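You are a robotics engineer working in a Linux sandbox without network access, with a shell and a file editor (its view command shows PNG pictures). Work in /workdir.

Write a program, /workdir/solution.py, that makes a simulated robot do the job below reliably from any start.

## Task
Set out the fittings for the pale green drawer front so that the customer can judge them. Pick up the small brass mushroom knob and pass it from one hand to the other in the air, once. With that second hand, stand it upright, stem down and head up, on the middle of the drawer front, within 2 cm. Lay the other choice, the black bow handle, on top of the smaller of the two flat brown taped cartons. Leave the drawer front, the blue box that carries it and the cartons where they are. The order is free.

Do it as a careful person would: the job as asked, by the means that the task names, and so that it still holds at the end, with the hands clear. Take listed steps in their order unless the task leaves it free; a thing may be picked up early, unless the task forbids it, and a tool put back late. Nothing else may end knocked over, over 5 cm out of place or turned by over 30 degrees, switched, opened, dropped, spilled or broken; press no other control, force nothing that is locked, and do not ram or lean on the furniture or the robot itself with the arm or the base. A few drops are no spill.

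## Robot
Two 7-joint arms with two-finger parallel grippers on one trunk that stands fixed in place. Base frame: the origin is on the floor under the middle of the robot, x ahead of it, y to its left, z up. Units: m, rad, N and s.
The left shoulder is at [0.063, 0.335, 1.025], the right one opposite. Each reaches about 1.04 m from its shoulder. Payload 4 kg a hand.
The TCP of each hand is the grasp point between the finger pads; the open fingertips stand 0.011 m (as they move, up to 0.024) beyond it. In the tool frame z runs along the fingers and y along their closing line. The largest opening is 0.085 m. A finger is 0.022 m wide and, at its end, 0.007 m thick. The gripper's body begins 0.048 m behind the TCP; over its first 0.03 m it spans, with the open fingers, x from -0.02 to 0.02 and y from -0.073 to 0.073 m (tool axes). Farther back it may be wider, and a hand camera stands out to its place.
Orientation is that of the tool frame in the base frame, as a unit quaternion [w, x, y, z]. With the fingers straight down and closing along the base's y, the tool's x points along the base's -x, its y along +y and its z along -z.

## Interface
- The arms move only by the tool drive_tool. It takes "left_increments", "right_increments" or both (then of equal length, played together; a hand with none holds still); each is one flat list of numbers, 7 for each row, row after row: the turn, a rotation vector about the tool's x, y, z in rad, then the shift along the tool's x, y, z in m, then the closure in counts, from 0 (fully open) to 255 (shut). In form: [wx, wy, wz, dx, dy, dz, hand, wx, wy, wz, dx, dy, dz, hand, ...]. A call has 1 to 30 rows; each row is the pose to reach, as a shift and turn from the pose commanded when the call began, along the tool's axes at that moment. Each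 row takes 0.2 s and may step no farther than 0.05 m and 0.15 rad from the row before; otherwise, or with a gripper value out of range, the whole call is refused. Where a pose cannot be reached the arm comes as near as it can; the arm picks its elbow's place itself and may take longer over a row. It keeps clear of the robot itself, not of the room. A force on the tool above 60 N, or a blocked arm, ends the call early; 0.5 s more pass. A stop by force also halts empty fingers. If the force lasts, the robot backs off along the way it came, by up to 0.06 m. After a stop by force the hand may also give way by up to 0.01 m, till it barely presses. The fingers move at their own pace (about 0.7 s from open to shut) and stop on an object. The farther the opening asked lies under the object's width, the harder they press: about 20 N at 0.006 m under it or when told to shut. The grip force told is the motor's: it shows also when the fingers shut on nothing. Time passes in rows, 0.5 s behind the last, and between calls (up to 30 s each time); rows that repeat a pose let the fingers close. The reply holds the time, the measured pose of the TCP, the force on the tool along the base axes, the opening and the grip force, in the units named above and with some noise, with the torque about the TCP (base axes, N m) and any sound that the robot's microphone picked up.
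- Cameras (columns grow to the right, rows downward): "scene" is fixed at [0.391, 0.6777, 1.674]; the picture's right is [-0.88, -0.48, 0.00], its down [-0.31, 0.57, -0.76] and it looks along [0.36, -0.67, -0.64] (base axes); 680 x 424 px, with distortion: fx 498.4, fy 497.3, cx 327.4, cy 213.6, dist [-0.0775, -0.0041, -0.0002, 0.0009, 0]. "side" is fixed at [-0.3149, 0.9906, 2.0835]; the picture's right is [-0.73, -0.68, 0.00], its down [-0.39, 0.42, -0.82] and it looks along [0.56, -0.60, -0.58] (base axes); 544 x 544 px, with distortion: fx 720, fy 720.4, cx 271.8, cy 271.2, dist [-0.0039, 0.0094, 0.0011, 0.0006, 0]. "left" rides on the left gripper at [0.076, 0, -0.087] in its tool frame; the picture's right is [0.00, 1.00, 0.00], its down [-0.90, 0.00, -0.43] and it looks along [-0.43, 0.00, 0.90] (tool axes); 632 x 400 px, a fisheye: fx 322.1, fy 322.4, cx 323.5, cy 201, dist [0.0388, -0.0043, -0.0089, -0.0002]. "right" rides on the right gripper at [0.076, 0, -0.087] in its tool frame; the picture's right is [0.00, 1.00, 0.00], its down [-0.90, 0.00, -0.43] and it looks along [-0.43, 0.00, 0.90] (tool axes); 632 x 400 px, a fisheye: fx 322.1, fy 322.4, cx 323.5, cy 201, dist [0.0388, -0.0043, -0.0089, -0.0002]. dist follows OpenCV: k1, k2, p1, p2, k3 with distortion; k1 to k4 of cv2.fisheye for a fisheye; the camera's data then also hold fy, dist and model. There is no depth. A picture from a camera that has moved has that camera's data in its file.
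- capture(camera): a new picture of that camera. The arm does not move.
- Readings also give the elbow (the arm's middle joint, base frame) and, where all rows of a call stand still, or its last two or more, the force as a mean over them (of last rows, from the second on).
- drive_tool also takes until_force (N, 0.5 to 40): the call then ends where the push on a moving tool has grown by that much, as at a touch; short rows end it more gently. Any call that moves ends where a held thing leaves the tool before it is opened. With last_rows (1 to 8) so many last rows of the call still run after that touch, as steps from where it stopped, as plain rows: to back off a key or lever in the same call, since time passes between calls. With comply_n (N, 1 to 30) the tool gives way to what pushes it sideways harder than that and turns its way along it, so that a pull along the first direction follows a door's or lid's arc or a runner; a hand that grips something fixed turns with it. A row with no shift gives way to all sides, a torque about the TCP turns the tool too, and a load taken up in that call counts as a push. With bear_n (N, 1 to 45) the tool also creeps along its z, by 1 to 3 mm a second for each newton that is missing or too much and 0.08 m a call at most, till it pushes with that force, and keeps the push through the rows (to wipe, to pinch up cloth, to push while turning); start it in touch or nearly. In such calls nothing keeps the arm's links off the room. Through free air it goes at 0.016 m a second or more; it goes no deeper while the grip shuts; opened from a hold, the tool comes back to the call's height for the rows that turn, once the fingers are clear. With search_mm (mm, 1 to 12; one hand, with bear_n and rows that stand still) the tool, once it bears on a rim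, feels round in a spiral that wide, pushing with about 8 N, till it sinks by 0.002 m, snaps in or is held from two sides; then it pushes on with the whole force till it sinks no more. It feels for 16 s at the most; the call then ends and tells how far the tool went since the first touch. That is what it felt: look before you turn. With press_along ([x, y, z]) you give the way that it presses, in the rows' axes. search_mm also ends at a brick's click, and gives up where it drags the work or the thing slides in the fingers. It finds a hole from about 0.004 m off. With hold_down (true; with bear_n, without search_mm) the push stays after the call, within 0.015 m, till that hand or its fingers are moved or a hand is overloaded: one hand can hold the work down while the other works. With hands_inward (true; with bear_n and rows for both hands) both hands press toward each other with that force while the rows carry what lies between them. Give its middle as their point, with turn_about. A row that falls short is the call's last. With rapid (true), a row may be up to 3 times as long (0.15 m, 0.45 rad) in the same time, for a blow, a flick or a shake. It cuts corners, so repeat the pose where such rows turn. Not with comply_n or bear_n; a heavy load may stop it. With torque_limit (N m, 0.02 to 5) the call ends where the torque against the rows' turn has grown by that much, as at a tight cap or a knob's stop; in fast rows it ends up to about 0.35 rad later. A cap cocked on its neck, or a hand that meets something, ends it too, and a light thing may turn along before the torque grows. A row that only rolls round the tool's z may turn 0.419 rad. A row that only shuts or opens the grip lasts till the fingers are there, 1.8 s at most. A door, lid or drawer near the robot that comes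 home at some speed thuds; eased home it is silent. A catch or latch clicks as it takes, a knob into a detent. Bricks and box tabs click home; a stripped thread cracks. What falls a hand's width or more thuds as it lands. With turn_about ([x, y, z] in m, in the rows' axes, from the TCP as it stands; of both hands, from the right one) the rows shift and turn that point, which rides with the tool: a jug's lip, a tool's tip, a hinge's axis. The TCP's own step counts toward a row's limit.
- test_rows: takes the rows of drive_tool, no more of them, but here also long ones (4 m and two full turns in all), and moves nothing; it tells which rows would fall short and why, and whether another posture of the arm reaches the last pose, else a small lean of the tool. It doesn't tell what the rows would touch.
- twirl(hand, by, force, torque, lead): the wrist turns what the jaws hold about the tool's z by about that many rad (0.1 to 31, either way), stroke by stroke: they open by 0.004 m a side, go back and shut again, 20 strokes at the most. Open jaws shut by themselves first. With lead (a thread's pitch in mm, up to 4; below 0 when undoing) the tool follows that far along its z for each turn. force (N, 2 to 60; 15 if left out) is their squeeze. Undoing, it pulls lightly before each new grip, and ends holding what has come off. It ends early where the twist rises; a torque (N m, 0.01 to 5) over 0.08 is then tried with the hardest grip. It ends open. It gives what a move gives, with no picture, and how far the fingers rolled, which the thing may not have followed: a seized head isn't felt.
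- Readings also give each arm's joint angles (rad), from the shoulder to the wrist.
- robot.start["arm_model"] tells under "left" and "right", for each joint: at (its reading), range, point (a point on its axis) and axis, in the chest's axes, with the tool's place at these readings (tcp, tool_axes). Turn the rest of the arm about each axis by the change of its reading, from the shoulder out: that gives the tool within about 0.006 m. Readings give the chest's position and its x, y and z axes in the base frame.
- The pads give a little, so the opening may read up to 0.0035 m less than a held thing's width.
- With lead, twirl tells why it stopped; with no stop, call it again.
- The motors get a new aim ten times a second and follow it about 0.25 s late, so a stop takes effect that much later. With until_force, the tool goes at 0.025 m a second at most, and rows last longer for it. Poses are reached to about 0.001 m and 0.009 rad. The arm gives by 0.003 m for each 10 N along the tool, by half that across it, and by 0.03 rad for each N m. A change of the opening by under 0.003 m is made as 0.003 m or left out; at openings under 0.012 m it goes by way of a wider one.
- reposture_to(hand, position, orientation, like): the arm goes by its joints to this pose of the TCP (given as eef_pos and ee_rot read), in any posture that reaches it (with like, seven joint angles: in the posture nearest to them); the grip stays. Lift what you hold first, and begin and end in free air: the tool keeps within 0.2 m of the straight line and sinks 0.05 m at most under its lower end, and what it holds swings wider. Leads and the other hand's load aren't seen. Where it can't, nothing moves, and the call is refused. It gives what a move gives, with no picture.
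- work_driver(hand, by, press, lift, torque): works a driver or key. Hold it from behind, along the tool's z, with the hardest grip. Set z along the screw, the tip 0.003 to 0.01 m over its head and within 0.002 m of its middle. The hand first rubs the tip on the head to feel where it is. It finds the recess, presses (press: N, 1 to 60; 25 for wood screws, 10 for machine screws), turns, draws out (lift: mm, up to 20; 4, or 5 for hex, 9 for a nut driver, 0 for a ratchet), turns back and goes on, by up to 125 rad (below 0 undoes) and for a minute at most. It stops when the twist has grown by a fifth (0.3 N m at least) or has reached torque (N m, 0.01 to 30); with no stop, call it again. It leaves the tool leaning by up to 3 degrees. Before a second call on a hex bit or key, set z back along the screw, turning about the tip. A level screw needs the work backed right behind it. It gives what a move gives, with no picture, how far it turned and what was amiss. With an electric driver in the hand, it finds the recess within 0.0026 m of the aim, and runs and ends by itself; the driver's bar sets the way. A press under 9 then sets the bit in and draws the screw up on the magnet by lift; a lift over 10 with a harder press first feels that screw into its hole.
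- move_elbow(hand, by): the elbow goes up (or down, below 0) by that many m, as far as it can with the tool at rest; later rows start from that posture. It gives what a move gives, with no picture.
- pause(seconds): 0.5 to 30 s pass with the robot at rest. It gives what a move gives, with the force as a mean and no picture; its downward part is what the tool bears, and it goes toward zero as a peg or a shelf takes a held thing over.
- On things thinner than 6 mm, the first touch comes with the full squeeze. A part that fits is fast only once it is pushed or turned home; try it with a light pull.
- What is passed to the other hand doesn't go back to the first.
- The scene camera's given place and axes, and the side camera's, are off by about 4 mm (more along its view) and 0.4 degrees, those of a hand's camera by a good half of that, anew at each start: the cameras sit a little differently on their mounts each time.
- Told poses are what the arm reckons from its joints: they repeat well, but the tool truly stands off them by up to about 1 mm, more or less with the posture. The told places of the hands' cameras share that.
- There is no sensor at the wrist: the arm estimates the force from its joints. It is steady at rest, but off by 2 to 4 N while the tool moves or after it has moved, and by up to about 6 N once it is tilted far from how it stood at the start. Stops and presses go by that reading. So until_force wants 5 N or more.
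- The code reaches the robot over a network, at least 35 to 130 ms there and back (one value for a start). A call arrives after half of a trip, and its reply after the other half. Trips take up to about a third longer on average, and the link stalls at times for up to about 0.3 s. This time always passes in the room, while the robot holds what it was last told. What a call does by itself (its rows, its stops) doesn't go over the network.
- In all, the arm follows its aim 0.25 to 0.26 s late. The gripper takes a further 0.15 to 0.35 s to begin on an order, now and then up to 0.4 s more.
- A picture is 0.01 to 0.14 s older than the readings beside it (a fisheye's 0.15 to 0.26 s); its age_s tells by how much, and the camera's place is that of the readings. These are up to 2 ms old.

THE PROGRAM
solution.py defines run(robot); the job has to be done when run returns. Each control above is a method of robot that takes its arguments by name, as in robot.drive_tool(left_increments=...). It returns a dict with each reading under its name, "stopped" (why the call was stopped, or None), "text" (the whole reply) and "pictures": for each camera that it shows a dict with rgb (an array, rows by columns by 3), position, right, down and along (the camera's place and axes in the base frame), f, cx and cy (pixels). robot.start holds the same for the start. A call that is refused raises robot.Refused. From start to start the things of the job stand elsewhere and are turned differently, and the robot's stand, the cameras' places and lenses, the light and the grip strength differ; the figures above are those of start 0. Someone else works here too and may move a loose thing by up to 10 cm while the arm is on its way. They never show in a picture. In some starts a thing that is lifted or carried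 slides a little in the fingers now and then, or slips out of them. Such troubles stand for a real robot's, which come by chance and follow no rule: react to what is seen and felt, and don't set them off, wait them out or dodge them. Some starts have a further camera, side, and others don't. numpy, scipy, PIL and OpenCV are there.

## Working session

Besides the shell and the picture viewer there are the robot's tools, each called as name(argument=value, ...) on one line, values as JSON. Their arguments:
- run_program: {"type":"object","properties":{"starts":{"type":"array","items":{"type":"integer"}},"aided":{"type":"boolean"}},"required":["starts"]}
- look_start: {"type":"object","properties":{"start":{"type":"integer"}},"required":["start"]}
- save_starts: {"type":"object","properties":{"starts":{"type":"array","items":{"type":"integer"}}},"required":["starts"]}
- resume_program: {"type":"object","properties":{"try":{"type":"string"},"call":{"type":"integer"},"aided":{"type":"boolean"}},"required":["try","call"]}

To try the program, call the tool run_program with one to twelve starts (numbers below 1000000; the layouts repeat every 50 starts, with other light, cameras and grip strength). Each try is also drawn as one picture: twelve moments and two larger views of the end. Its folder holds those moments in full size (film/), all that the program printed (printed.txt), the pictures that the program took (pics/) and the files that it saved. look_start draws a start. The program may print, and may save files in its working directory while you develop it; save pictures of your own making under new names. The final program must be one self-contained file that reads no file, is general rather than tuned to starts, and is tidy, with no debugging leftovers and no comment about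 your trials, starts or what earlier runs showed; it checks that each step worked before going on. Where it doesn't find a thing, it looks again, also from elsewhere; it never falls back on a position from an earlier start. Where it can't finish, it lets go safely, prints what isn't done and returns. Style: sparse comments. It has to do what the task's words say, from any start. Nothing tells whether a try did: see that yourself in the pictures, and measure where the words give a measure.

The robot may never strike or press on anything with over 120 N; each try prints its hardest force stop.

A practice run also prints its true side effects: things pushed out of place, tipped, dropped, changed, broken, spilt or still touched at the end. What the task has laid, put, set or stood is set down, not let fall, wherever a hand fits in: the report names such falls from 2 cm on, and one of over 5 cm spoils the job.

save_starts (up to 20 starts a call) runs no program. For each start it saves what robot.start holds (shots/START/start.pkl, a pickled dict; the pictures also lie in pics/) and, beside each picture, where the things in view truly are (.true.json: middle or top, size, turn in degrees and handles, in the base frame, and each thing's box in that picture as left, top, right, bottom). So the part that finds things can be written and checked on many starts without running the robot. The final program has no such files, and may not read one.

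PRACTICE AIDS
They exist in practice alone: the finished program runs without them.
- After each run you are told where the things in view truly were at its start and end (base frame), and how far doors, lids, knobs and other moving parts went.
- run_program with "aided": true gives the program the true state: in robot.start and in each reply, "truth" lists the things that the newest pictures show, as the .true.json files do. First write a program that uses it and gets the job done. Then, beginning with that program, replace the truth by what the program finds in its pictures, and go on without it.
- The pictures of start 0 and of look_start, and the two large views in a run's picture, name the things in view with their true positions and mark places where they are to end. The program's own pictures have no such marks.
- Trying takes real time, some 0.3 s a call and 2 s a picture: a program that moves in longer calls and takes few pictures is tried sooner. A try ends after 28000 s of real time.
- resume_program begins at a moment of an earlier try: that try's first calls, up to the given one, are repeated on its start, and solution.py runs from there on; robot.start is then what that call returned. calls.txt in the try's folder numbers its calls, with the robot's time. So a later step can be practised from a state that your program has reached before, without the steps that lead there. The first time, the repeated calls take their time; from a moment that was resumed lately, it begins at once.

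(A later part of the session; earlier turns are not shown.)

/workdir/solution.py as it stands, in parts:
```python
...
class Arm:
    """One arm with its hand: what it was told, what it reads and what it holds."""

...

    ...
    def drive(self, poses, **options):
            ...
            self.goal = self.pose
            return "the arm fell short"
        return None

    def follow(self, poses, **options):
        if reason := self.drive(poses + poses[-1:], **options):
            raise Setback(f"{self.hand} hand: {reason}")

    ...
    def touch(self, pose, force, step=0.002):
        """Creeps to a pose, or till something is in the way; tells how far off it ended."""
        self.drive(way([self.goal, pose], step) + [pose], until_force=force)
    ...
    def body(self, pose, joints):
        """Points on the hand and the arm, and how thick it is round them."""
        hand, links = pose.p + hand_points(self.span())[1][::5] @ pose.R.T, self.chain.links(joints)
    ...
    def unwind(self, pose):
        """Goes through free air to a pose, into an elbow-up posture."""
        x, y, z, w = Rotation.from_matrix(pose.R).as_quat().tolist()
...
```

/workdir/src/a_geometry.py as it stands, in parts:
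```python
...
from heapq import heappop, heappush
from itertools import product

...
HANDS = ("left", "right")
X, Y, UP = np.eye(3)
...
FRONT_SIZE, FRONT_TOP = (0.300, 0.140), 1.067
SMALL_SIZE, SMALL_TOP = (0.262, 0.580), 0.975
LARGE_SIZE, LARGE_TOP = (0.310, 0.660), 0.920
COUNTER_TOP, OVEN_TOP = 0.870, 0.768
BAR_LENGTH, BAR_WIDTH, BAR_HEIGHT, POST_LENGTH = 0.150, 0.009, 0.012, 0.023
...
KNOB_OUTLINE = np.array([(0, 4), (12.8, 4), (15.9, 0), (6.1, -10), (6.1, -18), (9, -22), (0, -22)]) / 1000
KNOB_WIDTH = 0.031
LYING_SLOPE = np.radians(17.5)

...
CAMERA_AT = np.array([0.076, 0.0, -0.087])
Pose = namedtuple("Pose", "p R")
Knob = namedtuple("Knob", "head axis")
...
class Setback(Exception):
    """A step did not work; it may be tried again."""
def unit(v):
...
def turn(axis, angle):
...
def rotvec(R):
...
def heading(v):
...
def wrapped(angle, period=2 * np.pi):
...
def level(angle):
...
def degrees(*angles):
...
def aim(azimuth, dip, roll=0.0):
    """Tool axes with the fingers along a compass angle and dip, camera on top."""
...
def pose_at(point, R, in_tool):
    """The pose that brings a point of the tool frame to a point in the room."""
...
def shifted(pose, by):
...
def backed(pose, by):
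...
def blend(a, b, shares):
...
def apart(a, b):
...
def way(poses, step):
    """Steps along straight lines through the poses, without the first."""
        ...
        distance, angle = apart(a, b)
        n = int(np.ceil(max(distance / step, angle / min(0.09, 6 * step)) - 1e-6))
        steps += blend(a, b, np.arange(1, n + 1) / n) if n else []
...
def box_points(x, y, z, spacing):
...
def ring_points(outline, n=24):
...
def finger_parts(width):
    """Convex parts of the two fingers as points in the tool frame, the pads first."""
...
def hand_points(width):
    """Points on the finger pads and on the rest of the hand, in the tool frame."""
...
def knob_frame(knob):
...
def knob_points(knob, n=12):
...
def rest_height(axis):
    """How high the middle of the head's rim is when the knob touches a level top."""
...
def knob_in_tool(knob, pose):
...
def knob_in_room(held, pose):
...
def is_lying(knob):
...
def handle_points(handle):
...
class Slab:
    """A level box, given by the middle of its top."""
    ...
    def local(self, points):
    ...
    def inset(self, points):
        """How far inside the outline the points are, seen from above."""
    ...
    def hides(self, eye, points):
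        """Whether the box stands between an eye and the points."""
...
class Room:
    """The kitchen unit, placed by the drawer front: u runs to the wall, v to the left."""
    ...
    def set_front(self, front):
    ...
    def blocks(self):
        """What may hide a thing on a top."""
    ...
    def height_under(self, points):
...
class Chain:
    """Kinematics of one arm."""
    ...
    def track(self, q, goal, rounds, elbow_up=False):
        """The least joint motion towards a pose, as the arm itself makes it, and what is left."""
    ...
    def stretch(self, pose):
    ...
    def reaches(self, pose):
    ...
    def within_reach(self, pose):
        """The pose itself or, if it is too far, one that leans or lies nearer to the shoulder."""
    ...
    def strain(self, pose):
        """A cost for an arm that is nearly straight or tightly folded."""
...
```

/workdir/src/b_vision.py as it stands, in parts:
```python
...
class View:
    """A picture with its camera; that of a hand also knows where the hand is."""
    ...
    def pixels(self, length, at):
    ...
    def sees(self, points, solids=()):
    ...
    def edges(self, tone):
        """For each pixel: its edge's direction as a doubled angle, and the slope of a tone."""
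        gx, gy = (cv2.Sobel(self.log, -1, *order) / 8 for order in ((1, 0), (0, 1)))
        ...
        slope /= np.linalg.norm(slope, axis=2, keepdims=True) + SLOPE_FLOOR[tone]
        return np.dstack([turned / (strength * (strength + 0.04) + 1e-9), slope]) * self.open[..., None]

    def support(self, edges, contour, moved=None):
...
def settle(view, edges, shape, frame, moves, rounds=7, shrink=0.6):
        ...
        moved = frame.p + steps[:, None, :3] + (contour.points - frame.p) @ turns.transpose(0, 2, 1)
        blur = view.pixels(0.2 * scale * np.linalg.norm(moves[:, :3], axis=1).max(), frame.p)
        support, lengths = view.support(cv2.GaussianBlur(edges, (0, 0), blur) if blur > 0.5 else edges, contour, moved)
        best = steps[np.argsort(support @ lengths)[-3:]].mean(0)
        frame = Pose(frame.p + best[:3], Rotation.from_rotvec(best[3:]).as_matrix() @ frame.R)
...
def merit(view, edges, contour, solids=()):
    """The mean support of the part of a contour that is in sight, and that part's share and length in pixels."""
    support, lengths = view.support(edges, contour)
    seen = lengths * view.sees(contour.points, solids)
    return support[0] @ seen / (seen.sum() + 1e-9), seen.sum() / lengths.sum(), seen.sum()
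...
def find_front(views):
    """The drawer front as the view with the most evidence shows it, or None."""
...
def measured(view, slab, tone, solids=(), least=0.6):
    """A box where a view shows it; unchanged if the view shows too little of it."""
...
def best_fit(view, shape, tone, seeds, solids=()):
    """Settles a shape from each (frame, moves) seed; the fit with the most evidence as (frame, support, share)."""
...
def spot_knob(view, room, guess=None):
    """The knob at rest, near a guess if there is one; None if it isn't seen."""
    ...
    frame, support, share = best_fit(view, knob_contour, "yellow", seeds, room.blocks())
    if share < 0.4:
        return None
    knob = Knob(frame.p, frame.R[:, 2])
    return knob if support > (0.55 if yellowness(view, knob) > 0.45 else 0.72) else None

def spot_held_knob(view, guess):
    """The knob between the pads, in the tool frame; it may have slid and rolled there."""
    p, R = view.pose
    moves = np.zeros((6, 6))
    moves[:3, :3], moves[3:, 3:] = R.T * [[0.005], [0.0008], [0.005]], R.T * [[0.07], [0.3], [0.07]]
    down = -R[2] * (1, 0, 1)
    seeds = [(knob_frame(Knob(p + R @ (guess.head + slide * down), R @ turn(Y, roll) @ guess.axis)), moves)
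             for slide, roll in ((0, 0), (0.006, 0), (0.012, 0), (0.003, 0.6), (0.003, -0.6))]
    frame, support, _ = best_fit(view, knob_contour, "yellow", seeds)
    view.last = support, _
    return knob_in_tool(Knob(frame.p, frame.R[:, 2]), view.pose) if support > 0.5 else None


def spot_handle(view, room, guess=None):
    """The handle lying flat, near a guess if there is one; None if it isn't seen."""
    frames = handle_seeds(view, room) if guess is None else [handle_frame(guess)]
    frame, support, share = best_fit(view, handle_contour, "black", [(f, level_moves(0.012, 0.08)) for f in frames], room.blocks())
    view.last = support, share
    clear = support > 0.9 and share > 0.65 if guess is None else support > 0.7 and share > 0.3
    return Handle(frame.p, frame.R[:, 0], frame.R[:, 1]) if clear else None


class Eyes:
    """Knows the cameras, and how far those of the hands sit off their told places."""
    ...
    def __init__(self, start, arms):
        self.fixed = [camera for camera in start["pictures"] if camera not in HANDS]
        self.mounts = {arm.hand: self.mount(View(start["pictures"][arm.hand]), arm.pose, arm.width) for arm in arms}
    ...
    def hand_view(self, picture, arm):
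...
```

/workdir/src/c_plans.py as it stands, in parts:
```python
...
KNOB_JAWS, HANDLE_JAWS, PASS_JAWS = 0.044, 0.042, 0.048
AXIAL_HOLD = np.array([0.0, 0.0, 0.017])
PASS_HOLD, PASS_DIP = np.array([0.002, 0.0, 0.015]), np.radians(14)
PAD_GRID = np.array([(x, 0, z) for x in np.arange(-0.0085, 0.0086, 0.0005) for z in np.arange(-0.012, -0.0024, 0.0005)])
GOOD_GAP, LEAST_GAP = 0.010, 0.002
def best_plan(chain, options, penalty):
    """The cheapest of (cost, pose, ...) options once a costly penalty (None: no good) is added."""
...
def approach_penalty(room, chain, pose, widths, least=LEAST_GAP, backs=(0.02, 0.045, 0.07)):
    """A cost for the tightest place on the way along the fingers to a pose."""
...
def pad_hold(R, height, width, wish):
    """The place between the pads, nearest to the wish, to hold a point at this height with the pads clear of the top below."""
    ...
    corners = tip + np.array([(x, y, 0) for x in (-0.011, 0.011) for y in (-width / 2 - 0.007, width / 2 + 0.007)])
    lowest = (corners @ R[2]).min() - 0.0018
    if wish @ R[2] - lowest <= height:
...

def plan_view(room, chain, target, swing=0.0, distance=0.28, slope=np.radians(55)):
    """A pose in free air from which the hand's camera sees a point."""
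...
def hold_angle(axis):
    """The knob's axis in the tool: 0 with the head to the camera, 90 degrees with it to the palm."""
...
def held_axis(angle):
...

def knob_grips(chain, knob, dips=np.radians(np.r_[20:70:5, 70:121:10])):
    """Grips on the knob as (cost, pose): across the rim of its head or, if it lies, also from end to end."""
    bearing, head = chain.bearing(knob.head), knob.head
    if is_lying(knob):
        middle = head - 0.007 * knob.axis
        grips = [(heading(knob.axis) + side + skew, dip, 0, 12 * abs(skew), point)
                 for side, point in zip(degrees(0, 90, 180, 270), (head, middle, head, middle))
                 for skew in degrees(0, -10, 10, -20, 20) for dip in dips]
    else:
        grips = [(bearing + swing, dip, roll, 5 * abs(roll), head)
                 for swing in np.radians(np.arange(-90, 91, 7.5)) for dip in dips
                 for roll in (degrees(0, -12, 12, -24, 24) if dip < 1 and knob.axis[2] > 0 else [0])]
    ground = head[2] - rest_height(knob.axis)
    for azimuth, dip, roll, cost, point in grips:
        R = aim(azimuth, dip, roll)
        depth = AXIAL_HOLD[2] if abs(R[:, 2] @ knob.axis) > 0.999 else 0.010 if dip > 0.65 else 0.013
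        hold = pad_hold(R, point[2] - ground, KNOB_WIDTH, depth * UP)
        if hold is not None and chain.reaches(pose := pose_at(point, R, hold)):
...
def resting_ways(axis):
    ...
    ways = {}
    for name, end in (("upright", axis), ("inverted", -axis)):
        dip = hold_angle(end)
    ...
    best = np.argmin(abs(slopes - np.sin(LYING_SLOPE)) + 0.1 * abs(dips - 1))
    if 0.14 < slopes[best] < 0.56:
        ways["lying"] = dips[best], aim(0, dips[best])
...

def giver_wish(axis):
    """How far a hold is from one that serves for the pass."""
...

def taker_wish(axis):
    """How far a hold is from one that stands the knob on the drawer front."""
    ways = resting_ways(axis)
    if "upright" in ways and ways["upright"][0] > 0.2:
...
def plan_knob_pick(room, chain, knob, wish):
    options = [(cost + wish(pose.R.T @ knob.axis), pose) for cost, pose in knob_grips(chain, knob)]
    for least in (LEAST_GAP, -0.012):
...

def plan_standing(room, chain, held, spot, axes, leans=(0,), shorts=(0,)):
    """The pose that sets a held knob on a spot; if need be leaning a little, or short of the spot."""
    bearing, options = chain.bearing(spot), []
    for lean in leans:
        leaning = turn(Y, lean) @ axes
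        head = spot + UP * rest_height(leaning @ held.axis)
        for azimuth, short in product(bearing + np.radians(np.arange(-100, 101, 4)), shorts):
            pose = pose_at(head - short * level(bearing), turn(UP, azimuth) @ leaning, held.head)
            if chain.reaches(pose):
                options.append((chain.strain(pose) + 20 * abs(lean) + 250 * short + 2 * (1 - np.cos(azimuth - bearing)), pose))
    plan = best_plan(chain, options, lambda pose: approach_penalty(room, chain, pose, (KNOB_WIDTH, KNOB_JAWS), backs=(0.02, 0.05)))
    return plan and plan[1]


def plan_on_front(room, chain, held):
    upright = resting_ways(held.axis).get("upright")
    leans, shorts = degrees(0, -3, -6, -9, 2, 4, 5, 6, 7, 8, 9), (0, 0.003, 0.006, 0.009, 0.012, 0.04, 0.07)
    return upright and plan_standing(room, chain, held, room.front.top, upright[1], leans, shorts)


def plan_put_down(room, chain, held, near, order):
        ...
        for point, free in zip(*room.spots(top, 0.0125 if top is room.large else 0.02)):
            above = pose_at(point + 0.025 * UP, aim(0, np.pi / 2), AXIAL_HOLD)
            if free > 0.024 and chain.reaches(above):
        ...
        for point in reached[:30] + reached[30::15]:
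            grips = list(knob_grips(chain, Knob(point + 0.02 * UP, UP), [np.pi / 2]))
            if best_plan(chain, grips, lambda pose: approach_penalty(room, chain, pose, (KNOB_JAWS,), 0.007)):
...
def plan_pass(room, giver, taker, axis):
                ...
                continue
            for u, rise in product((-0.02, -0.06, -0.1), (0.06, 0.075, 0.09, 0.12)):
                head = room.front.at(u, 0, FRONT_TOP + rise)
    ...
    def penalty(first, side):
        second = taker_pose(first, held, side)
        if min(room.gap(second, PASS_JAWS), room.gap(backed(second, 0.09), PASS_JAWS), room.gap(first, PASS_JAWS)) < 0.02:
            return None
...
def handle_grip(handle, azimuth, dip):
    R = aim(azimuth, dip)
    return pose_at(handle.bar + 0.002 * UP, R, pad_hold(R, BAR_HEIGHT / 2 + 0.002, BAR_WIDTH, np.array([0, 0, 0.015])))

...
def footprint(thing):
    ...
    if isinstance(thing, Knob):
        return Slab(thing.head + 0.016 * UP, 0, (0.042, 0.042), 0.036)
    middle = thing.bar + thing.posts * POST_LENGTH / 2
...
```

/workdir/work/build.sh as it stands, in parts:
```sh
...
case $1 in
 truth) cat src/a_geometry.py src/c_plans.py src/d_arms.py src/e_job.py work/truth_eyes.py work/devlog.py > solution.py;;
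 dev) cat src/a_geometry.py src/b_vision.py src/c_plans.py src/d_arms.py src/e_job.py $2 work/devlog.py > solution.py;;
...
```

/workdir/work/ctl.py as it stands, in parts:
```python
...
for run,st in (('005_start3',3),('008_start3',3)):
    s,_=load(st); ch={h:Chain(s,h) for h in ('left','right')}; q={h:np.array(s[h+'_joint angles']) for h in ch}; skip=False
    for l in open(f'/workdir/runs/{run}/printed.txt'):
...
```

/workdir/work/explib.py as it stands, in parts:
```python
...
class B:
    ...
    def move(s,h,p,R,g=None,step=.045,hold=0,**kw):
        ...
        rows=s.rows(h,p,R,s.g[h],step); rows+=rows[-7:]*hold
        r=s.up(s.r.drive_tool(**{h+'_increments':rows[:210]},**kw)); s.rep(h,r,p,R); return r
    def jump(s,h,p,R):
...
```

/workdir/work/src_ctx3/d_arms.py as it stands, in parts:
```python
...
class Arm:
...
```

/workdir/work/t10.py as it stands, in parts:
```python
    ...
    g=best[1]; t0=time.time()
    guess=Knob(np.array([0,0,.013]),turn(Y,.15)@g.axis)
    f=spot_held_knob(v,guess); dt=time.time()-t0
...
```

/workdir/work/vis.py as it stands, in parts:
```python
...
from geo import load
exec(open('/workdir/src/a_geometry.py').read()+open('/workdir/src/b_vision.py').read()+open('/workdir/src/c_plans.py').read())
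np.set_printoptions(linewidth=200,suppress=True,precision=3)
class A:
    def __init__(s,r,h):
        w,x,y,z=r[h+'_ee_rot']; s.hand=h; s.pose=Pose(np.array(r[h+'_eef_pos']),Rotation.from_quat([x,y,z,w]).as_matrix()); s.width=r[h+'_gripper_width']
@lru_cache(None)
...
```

View /workdir/work/m1.png

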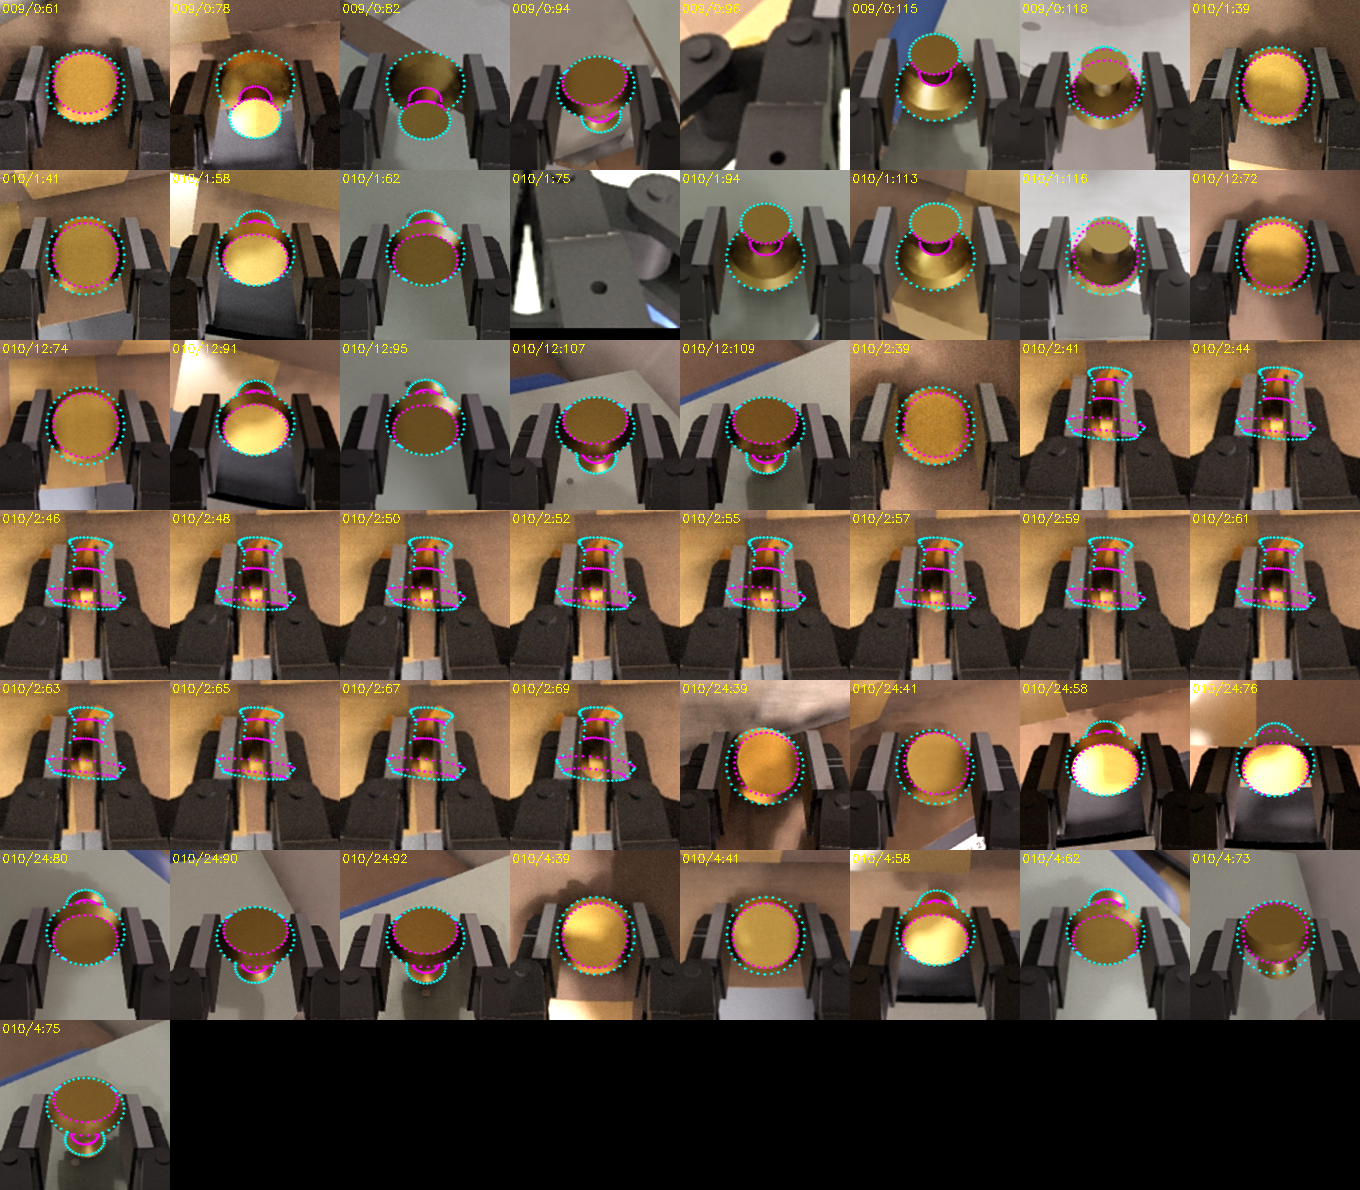

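```bash
cd /workdir && python3 - <<'E'
b=open('src/b_vision.py').read()
i,j=b.index("def spot_held_knob("),b.index("def spot_handle(")
b=b[:i]+'''def spot_held_knob(view, guess):
    """The knob between the pads, in the tool frame; it may have slid and rolled there."""
    sight = unit(guess.head - CAMERA_AT)
    across = np.cross(Y, sight)
    moves = np.zeros((6, 6))
    moves[:3, :3] = np.array([0.003 * across, 0.004 * sight, 0.001 * Y]) @ view.pose.R.T
    moves[3:, 3:] = np.diag([0.08, 0.25, 0.08]) @ view.pose.R.T

    def fit(rolls, moves):
        knobs = [Knob(guess.head + slide * across, turn(Y, roll) @ guess.axis)
                 for slide in (-0.009, -0.0045, 0, 0.0045, 0.009) for roll in rolls]
        return best_fit(view, knob_contour, "yellow", [(knob_frame(knob_in_room(k, view.pose)), moves) for k in knobs])

    slid, rolled = fit([0], moves[:3]), fit([-0.5, 0, 0.5], moves)
    frame, support, _ = rolled if rolled[1] > slid[1] + 0.08 else slid
    view.last = slid[1], rolled[1]
    return knob_in_tool(Knob(frame.p, frame.R[:, 2]), view.pose) if support > 0.6 else None


'''+b[j:]
b=b.replace('''        blur = view.pixels(0.2 * scale * np.linalg.norm(moves[:, :3], axis=1).max(), frame.p)
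        support, lengths = view.support(cv2.GaussianBlur(edges, (0, 0), blur) if blur > 0.5 else edges, contour, moved)
''','''        blur = view.pixels(0.2 * scale * np.linalg.norm(moves[:, :3], axis=1).max(), frame.p)
        support, lengths = view.support(edges(np.sqrt(2) ** round(2 * np.log2(blur)) if blur > 0.5 else 0), contour, moved)
''').replace("    support, lengths = view.support(edges, contour)\n","    support, lengths = view.support(edges(0), contour)\n")
b=b.replace('''        """For each pixel: its edge's direction as a doubled angle, and the slope of a tone."""''','''        """For each pixel its edge's direction as a doubled angle and the slope of a tone, at any blur."""''')
b=b.replace('''        return np.dstack([turned / (strength * (strength + 0.04) + 1e-9), slope]) * self.open[..., None]
''','''        sharp = np.dstack([turned / (strength * (strength + 0.04) + 1e-9), slope]) * self.open[..., None]
        return lru_cache(None)(lambda blur: cv2.GaussianBlur(sharp, (0, 0), blur) if blur else sharp)
''')
open('src/b_vision.py','w').write(b)
E
cd work && sed -i 's/guess=Knob(np.array(\[0,0,.013\]),turn(Y,.15)@g.axis)/guess=Knob(g.head*(1,0,1)+np.array([.003,0,-.003]),turn(Y,float(os.environ.get("DP",0)))@g.axis)/' t10.py && python3 t10.py 009 010 | grep -v "w9\." | cut -c1-130; cat > t11.py <<'E'
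from vis import *
from scipy.spatial import ConvexHull
def hulls(w):
    return [ConvexHull(p).equations for p in finger_parts(w)]+[ConvexHull(box_points((-0.014, 0.014), (-0.015, 0.015), (-0.07, -0.052), 0.015)).equations, ConvexHull(box_points((-0.02, 0.02), (-0.04, 0.04), (-0.1, -0.07), 0.02)).equations]
def dense(w):
    out=[]
    for p in finger_parts(w):
        h=ConvexHull(p)
        for s in h.simplices:
            for a in np.linspace(0,1,9):
                for b in np.linspace(0,1-a,5): out.append(p[s[0]]*a+p[s[1]]*b+p[s[2]]*(1-a-b))
    return np.array(out)
def dist(pts,hs): return min((pts@h[:,:3].T+h[:,3]).max(1).min() for h in hs)
D={w:dense(w) for w in (.031,.04,.048)}; H={w:hulls(w) for w in D}
for sign in (-1,1):
  for depth in (.006,.009,.012,.015,.02):
    row=[]
    for hold in ((.0039,0,.0145),(.0039,0,.011),(0,0,.0145),(0,0,.011),(0,0,.008)):
        held=Knob(np.array([0,0,depth]),UP*sign); t=pose_at(held.head,crosswise(held.axis,1),np.array(hold))
        row.append([round(1e3*min(dist(t.p+D[wt]@t.R.T,H[wg]),dist((D[wg]-t.p)@t.R,H[wt])),1) for wg,wt in ((.031,.048),(.031,.031),(.04,.031))])
    print(sign,depth,row)
E
python3 t11.py | sed 's/np.float64//g'
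```

```text
_start0 61 left w31.5 head [-4.1  0.2 15.3] err [ 2.1  0.2 -2.7] tilt 2/2 alpha 33 ay -0.00 sup 0.98 sh 1.01 t0.4
_start0 78 left w31.5 head [-0.1  0.  20.1] err [ 0.8 -0.1 -0.6] tilt 180/180 alpha -90 ay 0.00 sup 1.16 sh 1.21 t0.4
_start0 82 left w30.7 head [-3.8  0.1 21.1] err [0.  0.9 0.6] tilt 94/94 alpha -90 ay 0.00 sup 1.05 sh 1.05 t0.4
_start0 94 right w30.5 head [ 4.6  0.2 16.2] err [-0.1  0.3  2. ] tilt 88/88 alpha 15 ay -0.11 sup 0.85 sh 1.04 t0.4
_start0 96 none (np.float64(0.01902518482642923), np.float64(0.026399600240225075)) [-73. -53.  42.]
_start0 115 right w31.5 head [-9.9  0.3 19.2] err [-0.1  0.4  1.6] tilt 180/180 alpha -160 ay -0.00 sup 1.24 sh 1.28 t0.5
_start0 118 right w31.5 head [ 1.9  0.2 10. ] err [-3.9  0.6  0.8] tilt 85/74 alpha 41 ay -0.01 sup 0.64 sh 0.75 t0.5
_start1 39 left w31.6 head [ 0.6 -0.3  8.6] err [ 1.6 -0.2 -1.1] tilt 1/1 alpha 49 ay -0.00 sup 1.02 sh 1.08 t0.4
_start1 41 left w31.6 head [-0.1 -0.4  9.4] err [ 0.5 -0.1  0.6] tilt 1/1 alpha 49 ay 0.00 sup 1.00 sh 1.04 t0.4
_start1 58 left w31.6 head [-1.  -0.  15.6] err [ 1.   0.7 -1.2] tilt 0/0 alpha 90 ay -0.00 sup 1.11 sh 1.12 t0.4
_start1 62 left w31.6 head [-1.2  0.1 16.8] err [1.3 0.7 0.8] tilt 30/30 alpha 90 ay -0.00 sup 0.94 sh 0.98 t0.4
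_start1 75 right w0.0 head [-78.   -0.2  21.1] err [ -4.7 -26.5 -13.6] tilt 135/180 alpha -132 ay -0.03 sup 0.63 sh 0.77 t0.4
_start1 94 right w31.2 head [-11.3   0.5  20.1] err [-0.  -0.5  0.7] tilt 179/179 alpha -161 ay -0.00 sup 1.16 sh 1.18 t0.4
_start1 113 right w31.2 head [-9.3  0.2 17.6] err [ 0.6 -0.  -1.1] tilt 180/180 alpha -160 ay 0.00 sup 1.04 sh 1.03 t0.4
_start1 116 right w30.4 head [-1.3  0.7 11.4] err [-3.7 -0.3  3.5] tilt 75/75 alpha 50 ay 0.00 sup 0.69 sh 0.77 t0.4
start12 72 left w31.3 head [2.5 0.  7.6] err [ 1.8  0.9 -0.2] tilt 1/1 alpha 49 ay -0.00 sup 1.08 sh 1.06 t0.5
start12 74 left w31.3 head [ 2.1 -0.1  7.8] err [1.2 0.2 0.4] tilt 1/1 alpha 49 ay -0.00 sup 0.99 sh 1.01 t0.5
start12 91 left w31.6 head [ 0.2 -0.1 14.2] err [ 0.9  0.8 -1.3] tilt 0/0 alpha 90 ay 0.00 sup 1.11 sh 1.11 t0.5
start12 95 left w31.6 head [-0.4  0.1 15.6] err [0.6 0.6 0.2] tilt 30/30 alpha 90 ay -0.00 sup 0.92 sh 0.95 t0.5
start12 107 right w31.6 head [ 3.1 -0.1 17.1] err [-0.9  0.5  1.6] tilt 30/30 alpha 13 ay -0.01 sup 0.90 sh 1.06 t0.4
start12 109 right w31.6 head [ 2.8 -0.1 17.7] err [-1.4  0.4  1.6] tilt 1/1 alpha 15 ay -0.00 sup 1.07 sh 1.06 t0.4
_start2 39 left w31.3 head [-8.   0.  19.7] err [-2.2 -0.5 -0.3] tilt 6/22 alpha 48 ay 0.09 sup 0.84 sh 1.01 t0.4
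_start2 41 none (np.float64(0.5491849767645729), np.float64(0.625648388843235)) [-15.  -4.  29.]
_start2 52 none (np.float64(0.5700423113265691), np.float64(0.6499532013004945)) [-16.  -4.  28.]
_start2 55 none (np.float64(0.5259626370232409), np.float64(0.6053221125554107)) [-15.  -4.  29.]
_start2 61 none (np.float64(0.5723149654103316), np.float64(0.6345523292149458)) [-13.  -4.  29.]
_start2 63 none (np.float64(0.523538231458133), np.float64(0.5977076909022153)) [-13.  -4.  29.]
_start2 65 none (np.float64(0.5421007028020091), np.float64(0.5770205989806245)) [-13.  -4.  29.]
_start2 67 none (np.float64(0.5475796401761694), np.float64(0.5821612571038622)) [-13.  -4.  29.]
_start2 69 none (np.float64(0.558257355656185), np.float64(0.6044396961475418)) [-13.  -4.  29.]
start24 39 left w30.0 head [-2.8 -0.2 17.6] err [-1.2  1.   1.3] tilt 9/0 alpha 38 ay 0.18 sup 0.65 sh 0.82 t0.4
start24 41 left w30.0 head [-3.2 -0.1 18.9] err [-1.3  2.4  2.3] tilt 12/1 alpha 35 ay 0.14 sup 0.78 sh 0.92 t0.5
start24 58 left w30.7 head [-0.3 -0.  14.7] err [0.7 0.4 0.3] tilt 0/0 alpha 90 ay -0.00 sup 1.05 sh 1.06 t0.5
start24 76 left w31.4 head [ 1.1 -0.1 15.1] err [ 0.4 -0.  -0. ] tilt 0/0 alpha 90 ay 0.00 sup 0.61 sh 0.69 t0.5
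start24 80 left w31.4 head [ 0.3  0.  17.1] err [0.3 0.3 2. ] tilt 48/48 alpha 90 ay -0.00 sup 1.04 sh 1.03 t0.5
start24 90 right w31.1 head [ 4.3 -0.  15.4] err [-0.3  0.1  1.4] tilt 48/48 alpha 14 ay 0.00 sup 0.82 sh 1.00 t0.4
start24 92 right w31.1 head [ 4.6 -0.  14.7] err [0.1 0.4 0.3] tilt 0/0 alpha 14 ay -0.00 sup 1.08 sh 1.06 t0.4
_start4 39 left w31.3 head [ 3.5 -0.1  8.7] err [0.  1.7 0.4] tilt 4/4 alpha 46 ay 0.00 sup 1.02 sh 1.08 t0.4
_start4 41 left w31.3 head [ 2.8 -0.1  9.5] err [-0.1  1.6  0.9] tilt 4/4 alpha 46 ay 0.00 sup 1.08 sh 1.10 t0.4
_start4 58 left w31.3 head [ 1.2 -0.1 15. ] err [-0.2 -0.   1.5] tilt 2/3 alpha 88 ay -0.03 sup 0.84 sh 1.06 t0.4
_start4 62 left w31.3 head [ 0.7 -0.1 15.8] err [-1.2  1.2  3.3] tilt 59/59 alpha 91 ay -0.06 sup 0.82 sh 0.95 t0.5
_start4 73 right w31.3 head [ 9.7  0.2 15.3] err [0.  0.4 0.9] tilt 58/59 alpha 11 ay -0.00 sup 0.55 sh 0.92 t0.5
_start4 75 right w31.3 head [ 9.7  0.  15. ] err [-0.3  0.1  0.2] tilt 5/4 alpha 10 ay -0.01 sup 0.68 sh 0.88 t0.5
-1 0.006 [[(7.0), (3.9), (3.2)], [(6.1), (3.4), (3.2)], [(5.6), (1.2), (0.8)], [(4.9), (1.0), (0.6)], [(3.6), (0.8), (0.3)]]
-1 0.009 [[(8.0), (4.5), (4.5)], [(7.3), (4.5), (4.5)], [(6.6), (3.1), (2.7)], [(5.8), (2.9), (2.5)], [(4.5), (2.6), (1.5)]]
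-1 0.012 [[(10.0), (4.5), (4.5)], [(9.4), (4.5), (4.5)], [(7.2), (4.5), (4.5)], [(6.6), (4.5), (3.8)], [(6.0), (4.5), (3.4)]]
-1 0.015 [[(12.2), (4.5), (4.5)], [(10.6), (4.5), (4.5)], [(9.2), (4.5), (4.5)], [(8.8), (4.5), (4.5)], [(7.0), (4.5), (4.5)]]
-1 0.02 [[(13.0), (4.5), (4.5)], [(13.0), (4.5), (4.5)], [(11.9), (4.5), (4.5)], [(11.3), (4.5), (4.5)], [(11.0), (4.5), (4.5)]]
1 0.006 [[(11.5), (4.5), (4.5)], [(11.1), (4.5), (4.5)], [(13.0), (4.5), (4.5)], [(13.0), (4.5), (4.5)], [(10.9), (4.5), (4.5)]]
1 0.009 [[(13.0), (4.5), (4.5)], [(13.0), (4.5), (4.5)], [(13.0), (4.5), (4.5)], [(13.0), (4.5), (4.5)], [(12.7), (4.5), (4.5)]]
1 0.012 [[(13.0), (4.5), (4.5)], [(13.0), (4.5), (4.5)], [(13.0), (4.5), (4.5)], [(13.0), (4.5), (4.5)], [(13.0), (4.5), (4.5)]]
1 0.015 [[(13.0), (4.5), (4.5)], [(13.0), (4.5), (4.5)], [(13.0), (4.5), (4.5)], [(13.0), (4.5), (4.5)], [(13.0), (4.5), (4.5)]]
1 0.02 [[(13.0), (4.5), (4.5)], [(13.0), (4.5), (4.5)], [(13.0), (4.5), (4.5)], [(13.0), (4.5), (4.5)], [(13.0), (4.5), (4.5)]]
```

```bash
cd /workdir && python3 - <<'E'
import re
c=open('src/c_plans.py').read()
def sub(old,new):
    global c
    assert old in c, old
    c=c.replace(old,new)
def func(name,new):
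    global c
    m=re.search(r"def %s\(.*?\n\n\n"%name,c+"\n\n",re.S); assert m,name
    c=(c+"\n\n").replace(m.group(0),new+"\n\n" if new else "").rstrip()+"\n"
sub("AXIAL_HOLD = np.array([0.0, 0.0, 0.017])","AXIAL_HOLD = np.array([0.0, 0.0, 0.011])")
sub("np.array([0.002, 0.0, 0.015]), np.radians(14)","np.array([0.0035, 0.0, 0.013]), np.radians(14)")
sub("np.arange(-0.0085, 0.0086, 0.0005) for z in np.arange(-0.012, -0.0024, 0.0005)","np.arange(-0.009, 0.0091, 0.0005) for z in np.arange(-0.012, -0.0019, 0.0005)")
sub("lowest = (corners @ R[2]).min() - 0.0018","lowest = (corners @ R[2]).min() - 0.001")
func("plan_view",'''def plan_view(room, chain, target, swing=0.0, distance=0.26):
    """A pose in free air from which the hand's camera sees the place round a point."""
    options, place = [], target + ring_points([(0.016, 0)], 6)
    for turned, steep in product(np.radians(np.arange(-60, 61, 15)), np.radians(np.arange(25, 91, 5))):
        R = aim(chain.bearing(target) + turned, steep - np.radians(12))
        sight = aim(chain.bearing(target) + turned, steep)[:, 2]
        for far in distance + np.arange(0, 0.31, 0.03):
            if chain.reaches(pose := pose_at(target - far * sight, R, CAMERA_AT)):
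                options.append((chain.strain(pose) + 2 * abs(turned - swing) + 2 * abs(steep - 0.96) + 8 * far, pose))

    def penalty(pose):
        if room.gap(pose, KNOB_JAWS) < 0.04:
            return None
        return 4 * np.any([block.hides(pose.p + pose.R @ CAMERA_AT, place) for block in room.blocks()], 0).mean()

    return best_plan(chain, options, penalty)
''')
func("knob_grips",'''def knob_grips(chain, knob, dips=np.radians(np.r_[20:70:5, 70:121:10])):
    """Grips on the knob as (cost, pose): across the rim of its head or, if it lies, from any side."""
    bearing, ground = chain.bearing(knob.head), knob.head[2] - rest_height(knob.axis)
    if is_lying(knob):
        grips = [(heading(knob.axis) + skew, dip, 0, 12 * abs(wrapped(skew, np.pi)), knob.head - 0.008 * abs(np.sin(skew)) * knob.axis)
                 for skew in np.radians(np.arange(0, 360, 10)) for dip in dips]
    else:
        grips = [(bearing + swing, dip, roll, 5 * abs(roll), knob.head)
                 for swing in np.radians(np.arange(-90, 91, 7.5)) for dip in dips
                 for roll in (degrees(0, -12, 12, -24, 24) if dip < 1 and knob.axis[2] > 0 else [0])]
    for azimuth, dip, roll, cost, point in grips:
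        R = aim(azimuth, dip, roll)
        for aside in (0, -0.006, 0.006) if dip > 1.2 else (0,):
            hold = pad_hold(R, point[2] - ground, KNOB_WIDTH, (AXIAL_HOLD if dip > 0.65 else PASS_HOLD) + aside * X)
            if hold is not None and chain.reaches(pose := pose_at(point, R, hold)):
                yield cost + 300 * abs(aside) + chain.strain(pose) + 0.5 * (1 - np.cos(azimuth - bearing)), pose
''')
sub("if 0.14 < slopes[best] < 0.56:","if -0.1 < slopes[best] < 0.56:")
func("giver_wish",'''def can_pass(held):
    return abs(held.axis[2]) > 0.985 and abs(held.head[0]) < 0.0035


def giver_wish(held):
    """How far a hold is from one that serves for the pass."""
    if can_pass(held):
        return 12 * np.linalg.norm(held.axis[:2])
    ways = resting_ways(held.axis)
    flat = [ways[name][0] for name in ("upright", "inverted") if name in ways and ways[name][0] > 0.34]
    return 6 + 2 * abs(flat[0] - 0.9) if flat else 14 if "lying" in ways else 40
''')
sub('''def taker_wish(axis):
    """How far a hold is from one that stands the knob on the drawer front."""
    ways = resting_ways(axis)''','''def taker_wish(held):
    """How far a hold is from one that stands the knob on the drawer front."""
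    ways = resting_ways(held.axis)''')
sub("wish(pose.R.T @ knob.axis)","wish(knob_in_tool(knob, pose))")
func("plan_standing",'''def plan_standing(room, chain, held, spot, axes, leans=(0,), shorts=(0,)):
    """The pose that sets a held knob on a spot; if need be leaning a little, or short of the spot."""
    bearing, options = chain.bearing(spot), []
    for lean in leans:
        leaning = turn(Y, lean) @ axes
        axis = leaning @ held.axis
        down = KNOB_HEIGHT if axis[2] > 0.9 else 0.006
        base = spot + UP * (rest_height(axis) - down * axis[2])
        for azimuth, short in product(bearing + np.radians(np.arange(-100, 101, 4)), shorts):
            pose = pose_at(base - short * level(bearing), turn(UP, azimuth) @ leaning, held.head - down * held.axis)
            if chain.reaches(pose):
                options.append((chain.strain(pose) + 20 * abs(lean) + 400 * short + 2 * (1 - np.cos(azimuth - bearing)), pose))
    plan = best_plan(chain, options, lambda pose: approach_penalty(room, chain, pose, (KNOB_WIDTH, KNOB_JAWS), backs=(0.02, 0.05)))
    return plan and plan[1]
''')
func("plan_on_front",'''def plan_on_front(room, chain, held):
    """The pose that stands the knob on the drawer front, with its foot just short of the drill mark."""
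    upright = resting_ways(held.axis).get("upright")
    leans = degrees(0, -3, -6, -9, 2, 4, 5, 6, 7, 8, 9, 10)
    return upright and plan_standing(room, chain, held, room.front.top, upright[1], leans, (0.008, 0.011, 0.014))
''')
sub("above = pose_at(point + 0.025 * UP, aim(0, np.pi / 2), AXIAL_HOLD)","above = pose_at(point + KNOB_HEIGHT * UP, aim(0, np.pi / 2), AXIAL_HOLD)")
sub("grips = list(knob_grips(chain, Knob(point + 0.02 * UP, UP), [np.pi / 2]))","grips = [grip for grip in knob_grips(chain, Knob(point + KNOB_HEIGHT * UP, UP), [np.pi / 2])\n                     if np.linalg.norm((grip[1].p - point)[:2]) < 0.001]")
sub("(0.06, 0.075, 0.09, 0.12)","(0.065, 0.08, 0.095, 0.12)")
sub("if min(room.gap(second, PASS_JAWS), room.gap(backed(second, 0.09), PASS_JAWS), room.gap(first, PASS_JAWS)) < 0.02:","if min(room.gap(pose, PASS_JAWS) for pose in (first, backed(first, 0.07), second, backed(second, 0.09))) < 0.02:")
sub("pad_hold(R, BAR_HEIGHT / 2 + 0.002, BAR_WIDTH","pad_hold(R, BAR_HEIGHT / 2 + 0.0012, BAR_WIDTH")
sub("return Slab(thing.head + 0.016 * UP, 0, (0.042, 0.042), 0.036)","return Slab(thing.head + UP * (0.03 - rest_height(thing.axis)), 0, (0.042, 0.042), 0.03)")
open('src/c_plans.py','w').write(c)
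a=open('src/a_geometry.py').read()
a=a.replace("KNOB_WIDTH = 0.031\n","KNOB_WIDTH, KNOB_HEIGHT = 0.031, 0.022\n").replace("angle / min(0.09, 6 * step)","angle / min(0.12, 6 * step)")
open('src/a_geometry.py','w').write(a)
E
cat > src/d_arms.py <<'E'


# Motion

OPENINGS = (0.0, 0.0084, 0.018, 0.0319, 0.042, 0.0519, 0.0693, 0.0853)
CLOSURES = (255, 230, 200, 160, 130, 100, 50, 0)


class Router:
    """Finds a way for an arm that keeps off the room and the other arm: short, and low with a load."""

    def __init__(self, arm, room, goal, margin):
        self.arm, self.room, self.chain, self.margin = arm, room, arm.chain, margin
        self.ends = [arm.goal, goal]
        self.end_gaps = [room.gap(end, arm.span(), arm.load) - 0.002 for end in self.ends]
        self.other = arm.other.body(arm.other.goal, arm.other.joints)
        posture = self.chain.posture(goal)
        self.goal_spacing = self.spacing(goal, arm.joints if posture is None else posture)
        self.least_spacing = min(0.03, self.spacing(arm.goal, arm.joints) - 0.003, self.goal_spacing - 0.003)

    def spacing(self, pose, joints):
        (points, thickness), (others, other_thickness) = self.arm.body(pose, joints), self.other
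        return (cdist(points, others) - thickness[:, None] - other_thickness).min()

    def is_clear(self, pose):
        near_ends = [gap + 0.12 * np.linalg.norm(pose.p - end.p) for end, gap in zip(self.ends, self.end_gaps)]
        gap = self.room.gap(pose, self.arm.span(), self.arm.load)
        return gap >= min(self.margin, *near_ends) and self.chain.stretch(pose) > 0.29

    def stations(self):
        """The start, the goal, and poses at which the way may turn."""
        room, load = self.room, self.arm.load
        poses = [backed(end, back) for end in self.ends for back in (0.04, 0.09, 0.16)]
        for pose in blend(*self.ends, (0, 0.25, 0.5, 0.75, 1)):
            clear = 0.07 if load is None else 0.024 - (load @ pose.R[2]).min()
            heights = [top + clear for top in (LARGE_TOP, SMALL_TOP, FRONT_TOP, FRONT_TOP + 0.05, FRONT_TOP + 0.13)]
            for back, z in product((0, 0.06, 0.14, 0.25), heights + [pose.p[2]]):
                poses.append(Pose(np.r_[(pose.p - back * level(self.chain.bearing(pose.p)))[:2], z], pose.R))
        return self.ends + [pose for pose in map(self.chain.within_reach, poses) if self.is_clear(pose)]

    def tolls(self, stations):
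        """The cost of going straight from each station to each other one."""
        places, load = np.array([pose.p for pose in stations]), self.arm.load
        i, j = np.triu_indices(len(places), 1)
        points = np.linspace(places[i], places[j], 8)
        blocked = np.any([(block.distance(points) < 0.005).any(0) for block in self.room.blocks()], 0)
        hazard = 0 if load is None else self.room.hazard(points, 0.02 + 0.4 * np.ptp(load, axis=0).max()).mean(0)
        tolls = np.zeros((len(places), len(places)))
        tolls[i, j] = np.linalg.norm(places[i] - places[j], axis=1) * (1 + 12 * hazard) + 2 * blocked + 0.03
        return tolls + tolls.T

    def leg(self, a, b, joints):
        """The steps from one pose to another and the posture they end in, if the way is free."""
        steps = [self.chain.within_reach(pose) for pose in way([a, b], 0.035 if self.arm.load is None else 0.022)]
        if not all(map(self.is_clear, steps[len(steps) // 2::-1] + steps[len(steps) // 2 + 1:])):
            return None
        for pose in steps:
            joints, error = self.chain.track(joints, pose, 6)
            if (error > 0.004 or self.room.distance(self.chain.links(joints), 0.08) < 0.062
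                    or self.spacing(pose, joints) < self.least_spacing):
                return None
        return steps, joints

    def search(self, budget=500):
        if self.goal_spacing < 0.008:
            return None
        stations = self.stations()
        tolls = self.tolls(stations)
        to_go = dijkstra(tolls, indices=1)
        reached, queue, at, cost = {0: ([], self.arm.joints)}, [], 0, 0.0
        while at != 1:
            for n in set(range(len(stations))) - set(reached):
                heappush(queue, (cost + tolls[at, n] + 1.2 * to_go[n], cost + tolls[at, n], at, n))
            leg = None
            while leg is None:
                if not queue or budget == 0:
                    return None
                _, cost, before, at = heappop(queue)
                if at not in reached:
                    leg, budget = self.leg(stations[before], stations[at], reached[before][1]), budget - 1
            reached[at] = reached[before][0] + leg[0] + leg[0][-1:], leg[1]
        return reached[1][0]


class Arm:
    """One arm with its hand: what it was told, what it reads and what it holds."""

    def __init__(self, robot, hand):
        self.robot, self.hand, self.chain = robot, hand, Chain(robot.start, hand)
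        self.other, self.load, self.closure = None, None, 0
        self.read(robot.start)
        self.goal = self.pose

    def read(self, reply):
        w, x, y, z = reply[self.hand + "_ee_rot"]
        self.pose = Pose(np.array(reply[self.hand + "_eef_pos"]), Rotation.from_quat([x, y, z, w]).as_matrix())
        self.joints = np.array(reply[self.hand + "_joint angles"])
        self.width = reply[self.hand + "_gripper_width"]

    def take(self, reply):
        """Takes in a reply; tells why the arm stopped early, if it did."""
        stopped = reply["stopped"]
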